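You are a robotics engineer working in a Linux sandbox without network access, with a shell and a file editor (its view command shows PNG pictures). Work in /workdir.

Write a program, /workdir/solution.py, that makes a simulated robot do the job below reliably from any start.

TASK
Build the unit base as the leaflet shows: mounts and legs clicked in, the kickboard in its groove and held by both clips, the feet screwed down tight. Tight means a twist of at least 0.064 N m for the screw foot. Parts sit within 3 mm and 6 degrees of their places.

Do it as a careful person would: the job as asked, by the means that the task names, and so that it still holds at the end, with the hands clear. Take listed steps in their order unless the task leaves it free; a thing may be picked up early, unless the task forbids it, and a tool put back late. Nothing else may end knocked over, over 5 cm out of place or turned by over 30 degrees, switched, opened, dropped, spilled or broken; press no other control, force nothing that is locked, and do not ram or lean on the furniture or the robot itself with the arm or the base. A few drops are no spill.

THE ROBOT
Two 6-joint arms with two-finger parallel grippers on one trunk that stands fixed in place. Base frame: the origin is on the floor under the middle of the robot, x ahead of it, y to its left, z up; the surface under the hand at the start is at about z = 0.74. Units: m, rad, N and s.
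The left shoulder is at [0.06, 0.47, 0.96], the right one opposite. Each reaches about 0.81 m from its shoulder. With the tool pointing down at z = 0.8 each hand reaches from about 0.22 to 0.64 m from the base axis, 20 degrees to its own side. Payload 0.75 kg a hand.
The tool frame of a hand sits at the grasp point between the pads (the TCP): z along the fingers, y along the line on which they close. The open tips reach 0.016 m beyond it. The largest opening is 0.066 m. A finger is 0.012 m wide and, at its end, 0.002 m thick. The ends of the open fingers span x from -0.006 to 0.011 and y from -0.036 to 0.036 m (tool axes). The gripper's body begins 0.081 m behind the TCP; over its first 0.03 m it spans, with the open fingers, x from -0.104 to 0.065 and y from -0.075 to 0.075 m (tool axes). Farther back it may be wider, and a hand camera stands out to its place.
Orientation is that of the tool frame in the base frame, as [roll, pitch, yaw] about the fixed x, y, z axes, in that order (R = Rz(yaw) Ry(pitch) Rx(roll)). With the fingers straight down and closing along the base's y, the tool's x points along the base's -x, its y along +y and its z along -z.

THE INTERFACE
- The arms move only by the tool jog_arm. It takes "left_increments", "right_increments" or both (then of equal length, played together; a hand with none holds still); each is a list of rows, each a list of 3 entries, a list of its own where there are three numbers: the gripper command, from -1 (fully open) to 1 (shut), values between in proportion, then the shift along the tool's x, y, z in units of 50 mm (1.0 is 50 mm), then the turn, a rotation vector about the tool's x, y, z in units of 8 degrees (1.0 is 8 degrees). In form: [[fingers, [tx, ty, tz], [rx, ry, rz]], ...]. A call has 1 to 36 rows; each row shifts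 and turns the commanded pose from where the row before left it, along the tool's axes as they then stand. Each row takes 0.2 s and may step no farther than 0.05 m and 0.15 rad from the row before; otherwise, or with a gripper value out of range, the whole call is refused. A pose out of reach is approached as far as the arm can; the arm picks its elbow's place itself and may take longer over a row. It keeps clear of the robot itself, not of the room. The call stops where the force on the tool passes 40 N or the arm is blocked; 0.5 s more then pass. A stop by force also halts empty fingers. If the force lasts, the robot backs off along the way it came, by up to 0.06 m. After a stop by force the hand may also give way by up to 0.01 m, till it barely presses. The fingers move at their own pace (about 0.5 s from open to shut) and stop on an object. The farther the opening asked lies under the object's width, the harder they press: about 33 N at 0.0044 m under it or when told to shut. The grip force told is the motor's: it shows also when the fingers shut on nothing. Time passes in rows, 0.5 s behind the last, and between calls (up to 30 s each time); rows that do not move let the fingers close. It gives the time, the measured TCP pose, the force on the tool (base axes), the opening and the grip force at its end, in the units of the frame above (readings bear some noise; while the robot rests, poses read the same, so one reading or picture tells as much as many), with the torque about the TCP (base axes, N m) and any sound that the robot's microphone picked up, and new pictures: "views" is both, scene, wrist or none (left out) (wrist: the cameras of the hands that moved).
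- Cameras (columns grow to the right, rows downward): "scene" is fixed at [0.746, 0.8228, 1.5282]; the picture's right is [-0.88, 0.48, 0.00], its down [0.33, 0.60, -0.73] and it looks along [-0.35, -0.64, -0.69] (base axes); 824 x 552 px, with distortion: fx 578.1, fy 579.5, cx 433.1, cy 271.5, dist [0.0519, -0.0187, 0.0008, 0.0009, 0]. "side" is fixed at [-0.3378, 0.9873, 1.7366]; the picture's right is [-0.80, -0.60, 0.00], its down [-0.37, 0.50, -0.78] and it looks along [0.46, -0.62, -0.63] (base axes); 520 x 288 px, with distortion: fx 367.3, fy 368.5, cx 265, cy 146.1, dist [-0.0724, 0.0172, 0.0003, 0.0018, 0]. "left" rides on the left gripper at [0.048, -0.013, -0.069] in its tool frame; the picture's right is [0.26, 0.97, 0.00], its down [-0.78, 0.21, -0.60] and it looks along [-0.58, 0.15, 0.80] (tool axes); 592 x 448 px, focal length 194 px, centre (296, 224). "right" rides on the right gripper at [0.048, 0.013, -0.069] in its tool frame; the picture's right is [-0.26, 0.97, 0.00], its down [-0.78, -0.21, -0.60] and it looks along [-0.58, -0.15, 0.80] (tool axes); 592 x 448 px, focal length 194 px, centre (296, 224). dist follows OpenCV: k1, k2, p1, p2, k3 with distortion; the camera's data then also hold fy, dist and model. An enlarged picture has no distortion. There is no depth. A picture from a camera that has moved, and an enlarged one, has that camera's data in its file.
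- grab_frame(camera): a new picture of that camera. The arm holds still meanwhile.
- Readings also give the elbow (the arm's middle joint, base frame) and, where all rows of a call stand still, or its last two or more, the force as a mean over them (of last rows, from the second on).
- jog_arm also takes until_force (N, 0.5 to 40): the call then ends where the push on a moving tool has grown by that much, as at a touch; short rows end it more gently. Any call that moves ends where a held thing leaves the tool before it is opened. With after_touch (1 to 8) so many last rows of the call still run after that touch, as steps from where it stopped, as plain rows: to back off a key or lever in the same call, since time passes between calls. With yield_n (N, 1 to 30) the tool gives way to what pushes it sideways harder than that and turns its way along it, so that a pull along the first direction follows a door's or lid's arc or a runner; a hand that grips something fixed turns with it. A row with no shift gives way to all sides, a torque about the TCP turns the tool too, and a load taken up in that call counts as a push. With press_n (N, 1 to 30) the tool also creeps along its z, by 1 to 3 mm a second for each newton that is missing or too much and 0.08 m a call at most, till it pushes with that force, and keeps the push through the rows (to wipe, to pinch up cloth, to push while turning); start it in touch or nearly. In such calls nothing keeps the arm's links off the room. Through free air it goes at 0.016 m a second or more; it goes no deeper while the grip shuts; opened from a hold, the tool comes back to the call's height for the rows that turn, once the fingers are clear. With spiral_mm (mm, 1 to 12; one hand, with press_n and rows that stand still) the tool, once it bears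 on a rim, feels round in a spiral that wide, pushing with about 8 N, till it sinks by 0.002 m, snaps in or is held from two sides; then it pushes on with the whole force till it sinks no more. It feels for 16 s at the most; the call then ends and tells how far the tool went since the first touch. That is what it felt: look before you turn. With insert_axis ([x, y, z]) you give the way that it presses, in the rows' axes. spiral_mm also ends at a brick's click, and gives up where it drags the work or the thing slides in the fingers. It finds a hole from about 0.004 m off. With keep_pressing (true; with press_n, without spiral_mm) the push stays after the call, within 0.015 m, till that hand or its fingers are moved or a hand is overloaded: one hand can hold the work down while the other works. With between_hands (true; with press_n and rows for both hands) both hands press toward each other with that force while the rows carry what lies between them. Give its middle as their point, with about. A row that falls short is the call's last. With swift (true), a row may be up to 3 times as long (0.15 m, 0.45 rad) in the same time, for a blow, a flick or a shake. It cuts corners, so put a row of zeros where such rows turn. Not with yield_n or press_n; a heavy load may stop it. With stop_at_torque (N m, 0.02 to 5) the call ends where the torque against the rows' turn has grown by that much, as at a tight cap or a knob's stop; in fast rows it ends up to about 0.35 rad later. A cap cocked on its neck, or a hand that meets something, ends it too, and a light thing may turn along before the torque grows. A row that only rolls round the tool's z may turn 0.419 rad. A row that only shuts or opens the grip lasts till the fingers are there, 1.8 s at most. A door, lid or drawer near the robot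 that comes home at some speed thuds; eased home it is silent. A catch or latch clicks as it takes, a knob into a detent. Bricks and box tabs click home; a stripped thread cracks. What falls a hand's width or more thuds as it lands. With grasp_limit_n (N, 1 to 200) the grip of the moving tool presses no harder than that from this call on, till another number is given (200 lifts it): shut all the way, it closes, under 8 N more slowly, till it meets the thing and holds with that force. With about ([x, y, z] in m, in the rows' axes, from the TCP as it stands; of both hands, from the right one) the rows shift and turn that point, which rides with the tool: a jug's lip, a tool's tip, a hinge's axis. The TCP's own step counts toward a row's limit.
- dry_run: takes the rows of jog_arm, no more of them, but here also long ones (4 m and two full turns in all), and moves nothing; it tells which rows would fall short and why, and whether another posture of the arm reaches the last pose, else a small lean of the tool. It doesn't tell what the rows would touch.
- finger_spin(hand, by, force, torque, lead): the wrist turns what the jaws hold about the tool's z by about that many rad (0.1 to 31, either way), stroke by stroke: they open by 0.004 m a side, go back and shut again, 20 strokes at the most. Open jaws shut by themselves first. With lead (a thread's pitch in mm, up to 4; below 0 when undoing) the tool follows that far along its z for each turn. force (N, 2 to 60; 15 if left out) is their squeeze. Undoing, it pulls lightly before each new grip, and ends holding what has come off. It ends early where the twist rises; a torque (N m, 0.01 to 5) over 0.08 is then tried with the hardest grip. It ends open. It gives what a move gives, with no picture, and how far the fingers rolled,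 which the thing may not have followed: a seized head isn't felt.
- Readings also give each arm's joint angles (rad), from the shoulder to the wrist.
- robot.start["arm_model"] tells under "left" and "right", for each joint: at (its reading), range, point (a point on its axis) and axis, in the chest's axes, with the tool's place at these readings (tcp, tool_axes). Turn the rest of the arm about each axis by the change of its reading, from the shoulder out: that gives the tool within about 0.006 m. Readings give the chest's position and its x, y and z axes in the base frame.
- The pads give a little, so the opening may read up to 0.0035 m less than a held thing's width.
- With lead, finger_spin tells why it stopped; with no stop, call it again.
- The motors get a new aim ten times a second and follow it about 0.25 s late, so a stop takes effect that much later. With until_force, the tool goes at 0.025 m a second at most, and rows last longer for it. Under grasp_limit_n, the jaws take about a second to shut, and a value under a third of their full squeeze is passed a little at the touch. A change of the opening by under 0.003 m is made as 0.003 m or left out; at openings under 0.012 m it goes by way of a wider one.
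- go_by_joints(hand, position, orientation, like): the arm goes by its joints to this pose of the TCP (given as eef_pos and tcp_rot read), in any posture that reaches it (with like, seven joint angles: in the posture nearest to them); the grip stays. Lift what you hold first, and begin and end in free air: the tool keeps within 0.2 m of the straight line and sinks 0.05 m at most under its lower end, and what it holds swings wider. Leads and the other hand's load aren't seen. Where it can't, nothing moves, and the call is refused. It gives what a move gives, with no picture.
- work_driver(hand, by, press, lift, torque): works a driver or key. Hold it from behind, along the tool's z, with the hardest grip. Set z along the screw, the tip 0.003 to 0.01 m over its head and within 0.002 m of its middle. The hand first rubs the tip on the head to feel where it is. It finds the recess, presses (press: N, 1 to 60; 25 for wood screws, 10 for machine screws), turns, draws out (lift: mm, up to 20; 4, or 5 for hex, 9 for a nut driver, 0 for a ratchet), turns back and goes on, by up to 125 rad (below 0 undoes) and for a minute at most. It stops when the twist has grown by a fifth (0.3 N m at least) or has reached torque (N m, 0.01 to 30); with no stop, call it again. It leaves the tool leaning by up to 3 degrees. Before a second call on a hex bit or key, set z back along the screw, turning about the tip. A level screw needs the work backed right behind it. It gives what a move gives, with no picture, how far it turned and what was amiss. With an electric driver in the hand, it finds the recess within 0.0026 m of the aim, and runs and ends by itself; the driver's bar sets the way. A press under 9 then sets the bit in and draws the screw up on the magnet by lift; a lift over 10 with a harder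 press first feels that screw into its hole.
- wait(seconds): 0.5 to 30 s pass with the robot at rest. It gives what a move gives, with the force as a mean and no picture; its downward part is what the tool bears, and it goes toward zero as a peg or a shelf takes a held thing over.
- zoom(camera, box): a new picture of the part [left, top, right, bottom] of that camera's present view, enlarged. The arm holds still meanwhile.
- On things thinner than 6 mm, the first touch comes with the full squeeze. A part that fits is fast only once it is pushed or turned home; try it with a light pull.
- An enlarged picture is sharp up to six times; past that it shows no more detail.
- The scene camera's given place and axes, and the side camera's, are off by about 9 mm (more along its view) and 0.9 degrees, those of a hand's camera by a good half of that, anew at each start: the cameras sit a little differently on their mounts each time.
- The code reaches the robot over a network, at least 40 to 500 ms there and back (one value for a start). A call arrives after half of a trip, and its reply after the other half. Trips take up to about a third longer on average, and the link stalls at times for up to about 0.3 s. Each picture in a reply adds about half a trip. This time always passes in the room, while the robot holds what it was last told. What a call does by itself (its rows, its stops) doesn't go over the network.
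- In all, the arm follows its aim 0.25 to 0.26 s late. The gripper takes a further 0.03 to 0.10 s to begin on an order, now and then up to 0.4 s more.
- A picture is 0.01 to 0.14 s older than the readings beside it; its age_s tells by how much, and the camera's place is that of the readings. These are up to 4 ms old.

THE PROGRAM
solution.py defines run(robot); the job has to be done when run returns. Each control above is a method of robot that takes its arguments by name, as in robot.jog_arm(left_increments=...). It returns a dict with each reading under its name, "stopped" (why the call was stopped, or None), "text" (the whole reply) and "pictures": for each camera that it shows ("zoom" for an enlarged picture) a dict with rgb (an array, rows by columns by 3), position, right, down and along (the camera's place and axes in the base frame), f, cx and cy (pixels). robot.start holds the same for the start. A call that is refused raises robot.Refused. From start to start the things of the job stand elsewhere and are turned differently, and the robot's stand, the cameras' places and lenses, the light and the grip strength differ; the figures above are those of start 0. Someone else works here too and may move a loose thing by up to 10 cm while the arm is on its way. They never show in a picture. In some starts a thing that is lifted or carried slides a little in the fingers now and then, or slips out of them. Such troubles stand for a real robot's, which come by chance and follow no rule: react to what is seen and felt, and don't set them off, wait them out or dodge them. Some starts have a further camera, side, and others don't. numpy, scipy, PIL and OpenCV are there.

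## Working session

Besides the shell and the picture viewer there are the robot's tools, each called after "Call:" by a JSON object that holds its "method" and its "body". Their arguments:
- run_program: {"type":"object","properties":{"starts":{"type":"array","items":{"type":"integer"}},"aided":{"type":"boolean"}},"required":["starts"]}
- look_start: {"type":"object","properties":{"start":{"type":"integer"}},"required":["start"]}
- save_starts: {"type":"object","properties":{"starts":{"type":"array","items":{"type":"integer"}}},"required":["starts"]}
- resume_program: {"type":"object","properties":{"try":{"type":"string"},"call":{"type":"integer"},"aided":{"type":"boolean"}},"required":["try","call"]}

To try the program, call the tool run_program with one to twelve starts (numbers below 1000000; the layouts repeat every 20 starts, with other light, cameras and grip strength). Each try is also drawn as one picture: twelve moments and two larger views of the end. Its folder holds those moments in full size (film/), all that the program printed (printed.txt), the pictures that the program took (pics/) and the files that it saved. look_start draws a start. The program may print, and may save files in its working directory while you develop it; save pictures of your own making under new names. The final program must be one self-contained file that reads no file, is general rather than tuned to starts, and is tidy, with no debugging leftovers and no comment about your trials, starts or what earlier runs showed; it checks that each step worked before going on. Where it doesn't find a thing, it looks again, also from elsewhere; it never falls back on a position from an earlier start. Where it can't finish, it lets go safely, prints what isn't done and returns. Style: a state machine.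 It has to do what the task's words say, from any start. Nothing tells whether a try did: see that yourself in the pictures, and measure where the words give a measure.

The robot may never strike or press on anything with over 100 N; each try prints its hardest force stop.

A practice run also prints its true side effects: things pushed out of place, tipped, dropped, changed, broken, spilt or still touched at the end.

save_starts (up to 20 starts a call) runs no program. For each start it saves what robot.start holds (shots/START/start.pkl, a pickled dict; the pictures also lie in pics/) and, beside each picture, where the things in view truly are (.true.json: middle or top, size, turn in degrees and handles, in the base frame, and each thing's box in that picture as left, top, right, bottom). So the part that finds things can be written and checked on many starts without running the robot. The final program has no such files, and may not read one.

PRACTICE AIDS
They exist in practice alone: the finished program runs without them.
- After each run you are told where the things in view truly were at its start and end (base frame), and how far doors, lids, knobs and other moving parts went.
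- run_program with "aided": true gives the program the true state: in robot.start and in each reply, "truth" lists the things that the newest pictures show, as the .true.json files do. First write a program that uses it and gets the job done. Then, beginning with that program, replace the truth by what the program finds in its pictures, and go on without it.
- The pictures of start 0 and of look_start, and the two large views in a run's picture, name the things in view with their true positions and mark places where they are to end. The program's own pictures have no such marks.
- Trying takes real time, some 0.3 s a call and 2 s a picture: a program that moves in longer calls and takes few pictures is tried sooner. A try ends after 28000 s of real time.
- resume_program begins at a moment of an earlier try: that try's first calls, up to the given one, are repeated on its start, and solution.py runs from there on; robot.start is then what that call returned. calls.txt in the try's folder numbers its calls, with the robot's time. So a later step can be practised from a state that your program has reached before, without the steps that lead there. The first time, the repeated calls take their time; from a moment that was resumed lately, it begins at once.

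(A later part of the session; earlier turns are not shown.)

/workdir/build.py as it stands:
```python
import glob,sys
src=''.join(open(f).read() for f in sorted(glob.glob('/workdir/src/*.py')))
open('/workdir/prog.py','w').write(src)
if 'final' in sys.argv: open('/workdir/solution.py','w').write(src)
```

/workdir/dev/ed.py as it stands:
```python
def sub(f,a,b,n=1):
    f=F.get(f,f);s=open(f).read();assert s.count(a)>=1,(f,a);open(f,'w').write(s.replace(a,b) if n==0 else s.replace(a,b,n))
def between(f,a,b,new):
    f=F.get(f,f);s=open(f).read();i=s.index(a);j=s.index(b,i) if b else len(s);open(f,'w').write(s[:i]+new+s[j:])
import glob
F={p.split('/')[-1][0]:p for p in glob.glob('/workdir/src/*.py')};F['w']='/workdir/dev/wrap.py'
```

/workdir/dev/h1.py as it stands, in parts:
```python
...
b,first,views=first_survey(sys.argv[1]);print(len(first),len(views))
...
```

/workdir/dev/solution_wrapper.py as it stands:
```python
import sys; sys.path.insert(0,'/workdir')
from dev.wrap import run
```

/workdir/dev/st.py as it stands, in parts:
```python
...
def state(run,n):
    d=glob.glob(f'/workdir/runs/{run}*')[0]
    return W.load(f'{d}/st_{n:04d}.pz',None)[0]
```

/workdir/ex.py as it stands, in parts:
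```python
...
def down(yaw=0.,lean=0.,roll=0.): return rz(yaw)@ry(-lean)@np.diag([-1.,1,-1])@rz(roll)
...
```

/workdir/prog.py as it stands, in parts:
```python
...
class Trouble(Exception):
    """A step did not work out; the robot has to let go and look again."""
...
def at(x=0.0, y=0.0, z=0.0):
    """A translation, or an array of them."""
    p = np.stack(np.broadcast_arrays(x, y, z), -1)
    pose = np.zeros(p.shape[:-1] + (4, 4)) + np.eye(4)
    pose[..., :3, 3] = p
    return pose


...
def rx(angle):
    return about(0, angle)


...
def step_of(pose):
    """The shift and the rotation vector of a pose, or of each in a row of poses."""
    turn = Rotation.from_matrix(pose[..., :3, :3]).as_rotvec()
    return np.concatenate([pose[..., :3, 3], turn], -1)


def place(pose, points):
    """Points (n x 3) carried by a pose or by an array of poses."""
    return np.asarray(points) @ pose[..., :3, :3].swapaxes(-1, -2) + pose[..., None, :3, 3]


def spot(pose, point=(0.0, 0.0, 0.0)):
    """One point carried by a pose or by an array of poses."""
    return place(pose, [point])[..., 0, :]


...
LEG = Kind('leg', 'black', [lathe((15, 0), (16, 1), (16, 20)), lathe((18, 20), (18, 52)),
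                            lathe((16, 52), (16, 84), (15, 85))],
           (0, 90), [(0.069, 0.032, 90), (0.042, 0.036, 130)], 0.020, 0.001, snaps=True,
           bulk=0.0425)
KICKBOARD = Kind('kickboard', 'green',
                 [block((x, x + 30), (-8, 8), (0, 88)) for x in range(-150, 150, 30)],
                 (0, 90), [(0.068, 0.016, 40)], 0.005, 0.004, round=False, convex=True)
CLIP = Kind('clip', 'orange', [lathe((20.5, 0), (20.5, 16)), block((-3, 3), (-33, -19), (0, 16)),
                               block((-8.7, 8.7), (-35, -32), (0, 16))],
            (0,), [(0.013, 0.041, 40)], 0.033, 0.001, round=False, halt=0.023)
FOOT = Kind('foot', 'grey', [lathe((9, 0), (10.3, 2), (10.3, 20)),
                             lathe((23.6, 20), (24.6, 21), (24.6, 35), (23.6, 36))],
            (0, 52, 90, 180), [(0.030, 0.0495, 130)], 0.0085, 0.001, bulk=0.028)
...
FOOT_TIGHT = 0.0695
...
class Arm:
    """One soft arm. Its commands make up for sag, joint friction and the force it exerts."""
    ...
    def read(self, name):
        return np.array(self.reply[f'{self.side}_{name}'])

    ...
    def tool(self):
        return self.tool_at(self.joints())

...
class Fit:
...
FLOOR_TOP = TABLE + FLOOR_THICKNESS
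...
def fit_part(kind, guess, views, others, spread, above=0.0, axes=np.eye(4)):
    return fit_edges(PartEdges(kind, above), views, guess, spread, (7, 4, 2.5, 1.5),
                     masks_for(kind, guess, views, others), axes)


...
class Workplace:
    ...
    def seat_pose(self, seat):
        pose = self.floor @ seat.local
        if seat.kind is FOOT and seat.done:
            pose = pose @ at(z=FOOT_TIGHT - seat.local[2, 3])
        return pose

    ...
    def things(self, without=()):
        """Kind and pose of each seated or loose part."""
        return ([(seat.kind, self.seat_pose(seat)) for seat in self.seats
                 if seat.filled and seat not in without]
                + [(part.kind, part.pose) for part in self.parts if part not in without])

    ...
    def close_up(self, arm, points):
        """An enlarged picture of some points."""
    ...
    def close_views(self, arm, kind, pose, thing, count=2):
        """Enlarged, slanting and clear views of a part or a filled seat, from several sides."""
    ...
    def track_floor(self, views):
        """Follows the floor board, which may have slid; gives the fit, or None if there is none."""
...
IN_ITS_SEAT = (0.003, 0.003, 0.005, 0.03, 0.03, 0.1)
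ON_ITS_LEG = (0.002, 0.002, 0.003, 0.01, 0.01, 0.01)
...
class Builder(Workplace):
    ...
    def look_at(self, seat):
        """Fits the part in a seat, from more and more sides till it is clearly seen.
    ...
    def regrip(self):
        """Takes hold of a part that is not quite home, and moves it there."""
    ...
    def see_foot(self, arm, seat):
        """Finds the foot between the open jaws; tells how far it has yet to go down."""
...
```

```bash
cd /workdir/dev; python3 - <<'EOF'
from ed import *
between('k','    def look_at(self, seat):','    def regrip(self):','''    def look_at(self, seat):
        """Fits the part in a seat, from more and more sides till it is clearly seen.

        The kickboard is measured against the floor board's sides in the very same pictures.
        """
        pose, gauged, sure = self.seat_pose(seat), seat.kind is KICKBOARD, False
        arm = self.active or min(self.arms, key=lambda arm: norm(arm.shoulder - spot(pose)))
        for count in range(1 + gauged, 5):
            views = self.close_views(arm, seat.kind, self.seat_pose(seat), seat, count)
            floor = self.track_floor(views if gauged else [self.view(arm)])
            fit = self.fit_seated(seat, views)
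            found = floor and floor.matched > 60
            sure = found and floor.doubt[0, 0] < 0.00062 ** 2 if gauged else sure or found
            if fit.share > 0.8 and (fit.matched > 30 or count > 1) and (sure or not gauged):
                return fit
        if not sure:
            raise Trouble('the floor board is not where it was')
        return fit

    def fit_seated(self, seat, views):
        """Fits a part in its seat, or else above it, leaning, upside down or screwed in."""
        pose, others = self.seat_pose(seat), self.things(without=[seat])
        above = max(pose[2, 3] + seat.kind.entry * (seat.kind is not CLIP), FLOOR_TOP)
        offsets = list(at(z=np.arange(0, seat.kind.entry, 0.007)))
        offsets += {KICKBOARD: [rx(-0.12), at(y=-0.004, z=0.003) @ rx(-0.25), rx(0.12)],
                    LEG: [LEG.flip], FOOT: [at(z=-0.011), at(z=-0.006)]}.get(seat.kind, [])
        best = Fit(pose)
        for offset in offsets:
            fit = fit_part(seat.kind, pose @ offset, views, others, IN_ITS_SEAT, above)
            best = max(best, fit, key=lambda fit: fit.share)
            if best.share > 0.88:
                break
        return best

''')
between('k','    def see_foot(self','        shift = spot(fit.pose, 0.028','''    def see_foot(self, arm, seat):
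        """Finds the foot between the open jaws; tells how far it has yet to go down.

        Where it is not in its old place, the floor board may have gone along with the hand.
        """
        pose = self.floor @ seat.local @ at(z=seat.seen[2, 3] - seat.local[2, 3] - 0.001)
        for guess in (pose, at(*(spot(arm.tool()) - spot(pose))[:2]) @ pose):
            view = self.close_up(arm, place(guess, FOOT.corners))
            fit = fit_part(FOOT, guess, [view], [], ON_ITS_LEG, FLOOR_TOP + FOOT_TIGHT + 0.02)
            if fit.share >= 0.6:
                break
        else:
            raise Trouble('the foot is not seen on its leg')
''')
EOF
cd ..; python3 build.py; awk 'length>100' prog.py; sed -n '/^def run(robot)/,$p' dev/wrap.py; sed -n '/^\[/p' runs/037_start147/log.txt | awk '{n=substr($1,2)+0} n>800' | cut -c1-60 | sed 's/  */ /g' | awk '{printf "%s %s; ",$1,$5}' | cut -c1-1200; ls runs/037_start147/st_08*
```

```text
def run(robot):
    global LOG
    LOG=open('log.txt','w');cur=['']
    cfg=json.load(open('/workdir/dev/cfg.json'))
    if robot.start.get('time_s',0)>0:
        px=Proxy(robot,cfg['call']);b,name=load(f"/workdir/runs/{cfg['try']}/st_{cfg['call']:04d}.pz",px);state=getattr(b,cfg.get('state') or name);b.troubles=0
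    else:
        px=Proxy(robot);b=Builder(px);state=b.make_ready
    instrument(px,cur);prog.print=lambda *a:log('!!' if not str(a[0]).startswith(' ') else '',*a,*([traceback.format_exc()] if sys.exc_info()[0] not in (None,Trouble) else []))
    if cfg.get('exp'):
        import dev.exp;cur[0]='exp';return getattr(dev.exp,cfg['exp'])(b,px,log)
    t0=time.time();c0=time.process_time();last=-1;n=0;mem={}
    while state:
        cur[0]=state.__name__;m=b.move;info=''
        if m and cur[0] in('examine','pick','carry'):
            lean=lambda T:np.degrees(np.arccos(np.clip(-T[2,2],-1,1)))
            info='%s %s at %s tilt %d lean %d/%d w %.3f -> %s'%(m.arm.side,m.part.kind.name,(spot(m.part.pose)*1e3).round(0),np.degrees(tilt_of(m.part.pose)),lean(m.part.pose@inv(m.held)),lean(m.goal@inv(m.held)),m.width,('seat' if m.seat else 'station tilt %d'%np.degrees(tilt_of(m.goal)))+str((spot(m.goal)*1e3).round(0)))
        log(f'[{px.n} t{px.t:.0f} r{time.time()-t0:.0f} c{time.process_time()-c0:.0f}]',cur[0],info)
        if px.n!=last and b.table is not None and cur[0] in('choose','pick','carry','insert','slot_in','recover'): dump(b,state,px);last=px.n
        if cfg.get('until') and eval(cfg['until'],dict(b=b,px=px,name=cur[0],n=n,done=sum(s.done for s in b.seats))): break
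        code=cfg.get('inject',{}).get(os.getcwd().split('start')[-1])
        if code:
            env=dict(globals(),b=b,name=cur[0],mem=mem,state=state,m=m);exec(code,env)
            if env['state'] is not state: log('INJECTED');state=env['state'];continue
        try: state=b.step(state)
        except Exception:
            log(traceback.format_exc());print(traceback.format_exc()[-600:]);break
        if cur[0]=='survey':
            for p in b.parts: log('   part',p.kind.name,(spot(p.pose,p.kind.middle)*1e3).round(0),int(np.degrees(tilt_of(p.pose))))
            log('   missing',[k.name for k in b.missing()])
        if cur[0] in('find_floor','calibrate') and b.floor is not None: log('   floor',(spot(b.floor)*1e3).round(1),np.degrees(yaw_of(b.floor)).round(1))
        n+=1
    s=f'done {sum(s.done for s in b.seats)}/15 troubles {b.troubles} calls {px.n} t {px.t:.0f} real {time.time()-t0:.0f} cpu {time.process_time()-c0:.0f}'
    log(s);print(s)
[806 slot_in; [819 true_up; [821 release; [825 choose; [825 check; [855 recover; [860 find_floor; [863 choose; [863 check; [891 recover; [895 find_floor; [898 choose; [898 survey; [930 choose; [930 examine; [938 pick; [951 carry; [957 slot_in; [968 true_up; [973 release; [977 choose; [977 check; [984 choose; [984 regrip; [993 true_up; [994 release; [998 choose; [998 check; [1005 choose; [1005 drag_floor; [1024 find_floor; [1028 choose; [1028 check; [1034 choose; [1034 examine; [1043 pick; [1055 carry; [1061 insert; [1066 hook_in; [1071 release; [1075 choose; [1075 check; [1081 choose; [1081 examine; [1091 pick; [1104 carry; [1110 insert; [1116 hook_in; [1121 release; [1125 choose; [1125 check; [1131 choose; [1131 examine; [1141 pick; [1153 carry; [1159 insert; [1164 press; [1166 release; [1170 choose; [1170 check; [1176 choose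; [1176 tighten; [1261 choose; [1261 examine; [1271 pick; [1284 carry; [1290 insert; [1295 press; [1297 release; [1301 choose; [1301 check; [1307 choose; [1307 tighten; [1396 choose; [1396 examine; [1406 pick; [1420 carry; [1426 insert; [1432 press; [1434 release; [1438 choose; [1438 check; [1444 choose; [1444 tighten; [1531 choose; [1531 examine; [1542 pick; 
runs/037_start147/st_0800.pz
runs/037_start147/st_0806.pz
runs/037_start147/st_0825.pz
runs/037_start147/st_0855.pz
runs/037_start147/st_0863.pz
runs/037_start147/st_0891.pz
runs/037_start147/st_0898.pz
```

```bash
cd /workdir; cp dev/exp.py old/exp_old.py 2>/dev/null; cat > dev/exp.py <<'EOF'
from prog import *
import prog
def watch(b,px,log):
    tk=Arm._take
    def take(s,reply):
        tk(s,reply)
        T=px.r.grab_frame(camera='scene')['truth'];T=T if isinstance(T,list) else list(T.values())[0]
        g=lambda n:[(t['centre'],t['yaw'],t.get('tilt')) for t in T if t['name']==n]
        m=b.move
        rel=step_of(inv(b.floor@m.goal)@s.tool()@m.held)*1e3 if m else None
        log('   n',px.n,'floor',g('unit floor'),'kb',g('kickboard'),'F',s.read('ft_force'),'rel',None if rel is None else rel.round(1))
    Arm._take=take
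def slot(b,px,log):
    watch(b,px,log);state=b.slot_in
    while state.__name__!='choose': log(state.__name__);state=state()
EOF
echo '{"try":"037_start147","call":806,"exp":"slot"}' > dev/cfg.json; cp dev/solution_wrapper.py solution.py
```

```text
(no output)
```

Call:
{"method": "resume_program", "body": {"try": "037_start147", "call": 806, "aided": true}}

```text
start 147: the program ran to its end; ended at 1628 s after 36 calls; force stops 0; side effects: none; picture: runs/043_start147/film.png
truly, at the start (base frame, m): unit floor middle [0.435, 0.013, 0.749], turned -91.0 degrees; kickboard middle [0.417, 0.217, 0.789], turned 175.0 degrees; kickboard clip middle [0.285, 0.494, 0.748], turned 102.0 degrees; kickboard clip middle [0.339, 0.403, 0.748], turned -36.0 degrees; leg mount middle [0.468, 0.422, 0.764], turned -94.0 degrees; unit leg middle [0.292, -0.263, 0.758], turned 84.0 degrees; screw foot middle [0.317, -0.387, 0.758], turned 64.0 degrees; leg mount middle [0.462, 0.336, 0.764], turned -94.0 degrees; unit leg middle [0.358, -0.233, 0.758], turned 79.0 degrees; screw foot middle [0.426, -0.508, 0.758], turned 158.0 degrees; leg mount middle [0.672, 0.268, 0.757], turned 54.0 degrees; unit leg middle [0.43, -0.2, 0.782], turned -75.0 degrees; screw foot middle [0.631, -0.358, 0.758], turned -122.0 degrees; leg mount middle [0.548, 0.33, 0.764], turned -94.0 degrees; unit leg middle [0.624, -0.166, 0.758], turned -132.0 degrees; screw foot middle [0.509, -0.186, 0.758], turned 103.0 degrees
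truly, at the end (base frame, m): unit floor middle [0.367, 0.018, 0.749], turned -93.0 degrees; kickboard middle [0.259, 0.025, 0.797], turned -93.0 degrees; kickboard clip middle [0.285, 0.494, 0.748], turned 102.0 degrees; kickboard clip middle [0.339, 0.403, 0.748], turned -36.0 degrees; leg mount middle [0.293, -0.078, 0.765], turned -99.0 degrees; unit leg middle [0.305, 0.122, 0.805], turned 161.0 degrees; screw foot middle [0.317, -0.387, 0.758], turned 64.0 degrees; leg mount middle [0.463, 0.112, 0.765], turned -99.0 degrees; unit leg middle [0.463, 0.112, 0.805], turned -166.0 degrees; screw foot middle [0.426, -0.508, 0.758], turned 158.0 degrees; leg mount middle [0.451, -0.088, 0.765], turned 20.0 degrees; unit leg middle [0.293, -0.078, 0.805], turned -54.0 degrees; screw foot middle [0.631, -0.358, 0.758], turned -122.0 degrees; leg mount middle [0.305, 0.122, 0.765], turned -131.0 degrees; unit leg middle [0.451, -0.088, 0.805], turned 141.0 degrees; screw foot middle [0.509, -0.186, 0.758], turned 103.0 degrees
```

```bash
cd /workdir; cp old/solution_042.py solution.py; d=$(ls -d runs/04[3-9]* | tail -1); echo $d; sed 's/  */ /g;s/\[ /[/g' $d/log.txt | cut -c1-200
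```

```text
runs/043_start147
slot_in
 n 807 floor [([0.367, 0.018, 0.749], -93.0, 0)] kb [([0.253, 0.024, 0.823], -93.0, 7)] F [0.2 0.4 -0.2] rel [1.4 1.7 20.9 143.2 0.4 2. ]
 n 808 floor [([0.367, 0.018, 0.749], -93.0, 0)] kb [([0.253, 0.024, 0.818], -93.0, 8)] F [0.8 -0.9 -0.8] rel [0.3 3.6 15.4 149.7 -2.5 0.3]
 settle [0.35 0.31 -0.24] trim [1.62 -6.84 5.54 6.19 -1.39 0.6 ] calls 2
 n 809 floor [([0.367, 0.018, 0.749], -93.0, 0)] kb [([0.253, 0.025, 0.811], -93.0, 8)] F [0.3 0.1 -0.3] rel [-0.5 3.4 8.1 149.4 -1.3 2.6]
 n 810 floor [([0.367, 0.018, 0.749], -93.0, 0)] kb [([0.253, 0.025, 0.809], -93.0, 8)] F [0.4 -1.5 -1.1] rel [-0.4 3.9 5.7 149.7 -1.7 5.1]
 n 811 floor [([0.367, 0.018, 0.749], -93.0, 0)] kb [([0.254, 0.025, 0.807], -93.0, 8)] F [-0.4 -0.8 -0.4] rel [-0. 4. 3.8 149.8 -1.9 5.2]
 n 812 floor [([0.367, 0.018, 0.749], -93.0, 0)] kb [([0.254, 0.025, 0.804], -93.0, 8)] F [1.4 -1. 0.1] rel [-0.4 3.9 1.8 149.9 -1.4 5.6]
 n 813 floor [([0.367, 0.018, 0.749], -93.0, 0)] kb [([0.254, 0.025, 0.803], -93.0, 8)] F [-1.7 2. -0.2] rel [-0.5 4.1 -0.3 149.9 -0.4 5.7]
 n 814 floor [([0.367, 0.018, 0.749], -93.0, 0)] kb [([0.254, 0.025, 0.802], -93.0, 8)] F [0.9 -0.2 0.6] rel [-0.3 3.9 -1. 150.2 -1.7 6. ]
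 n 815 floor [([0.367, 0.018, 0.749], -93.0, 0)] kb [([0.254, 0.024, 0.8], -93.0, 8)] F [-0.2 0.2 0.8] rel [0. 4.3 -3.3 150.5 -1.8 4.4]
 height -3.3 xy [0. 4.3] F [-0.2 0.2 0.8]
 n 816 floor [([0.367, 0.018, 0.749], -93.0, 0)] kb [([0.254, 0.025, 0.798], -93.0, 8)] F [-0.2 -0.3 0.3] rel [-0.3 4.4 2.7 150.6 -0.6 4.6]
 n 817 floor [([0.367, 0.018, 0.749], -93.0, 0)] kb [([0.253, 0.025, 0.798], -93.0, 8)] F [3.9 -5.4 2.3] rel [-0.9 3.8 2.3 156.3 0.5 1.4]
 n 818 floor [([0.367, 0.018, 0.749], -93.0, 0)] kb [([0.259, 0.024, 0.797], -93.0, 0)] F [-1.2 4.7 -0.1] rel [0.4 3.1 0.9 10.1 -0.3 0.4]
 n 819 floor [([0.367, 0.018, 0.749], -93.0, 0)] kb [([0.259, 0.024, 0.797], -93.0, 0)] F [-3.3 6.3 2. ] rel [0.5 3.2 0.9 8.1 -1.5 0.5]
 height 0.9 xy [0.5 3.2] F [-3.3 6.3 2. ]
true_up
 n 820 floor [([0.367, 0.018, 0.749], -93.0, 0)] kb [([0.259, 0.024, 0.797], -93.0, 0)] F [-3.2 6.5 -2. ] rel [0.2 3.1 1.3 4.7 1.2 0.1]
release
 n 821 floor [([0.367, 0.018, 0.749], -93.0, 0)] kb [([0.259, 0.025, 0.798], -93.0, 0)] F [-1.7 6.5 -3.7] rel None
 push [0. 0. 0.] p [255.71 22.2 820.83] F [-1.7 6.5 -3.7] calls 1
 n 822 floor [([0.367, 0.018, 0.749], -93.0, 0)] kb [([0.259, 0.025, 0.797], -93.0, 0)] F [-0.3 2. -0.3] rel None
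 n 823 floor [([0.367, 0.018, 0.749], -93.0, 0)] kb [([0.259, 0.025, 0.797], -93.0, 0)] F [-0.6 1.6 -1.1] rel None
 set_jaws 0.0336 -> 0.0336 0.1 calls 2
 n 824 floor [([0.367, 0.018, 0.749], -93.0, 0)] kb [([0.259, 0.025, 0.797], -93.0, 0)] F [0.9 -0.6 -3.7] rel None
```

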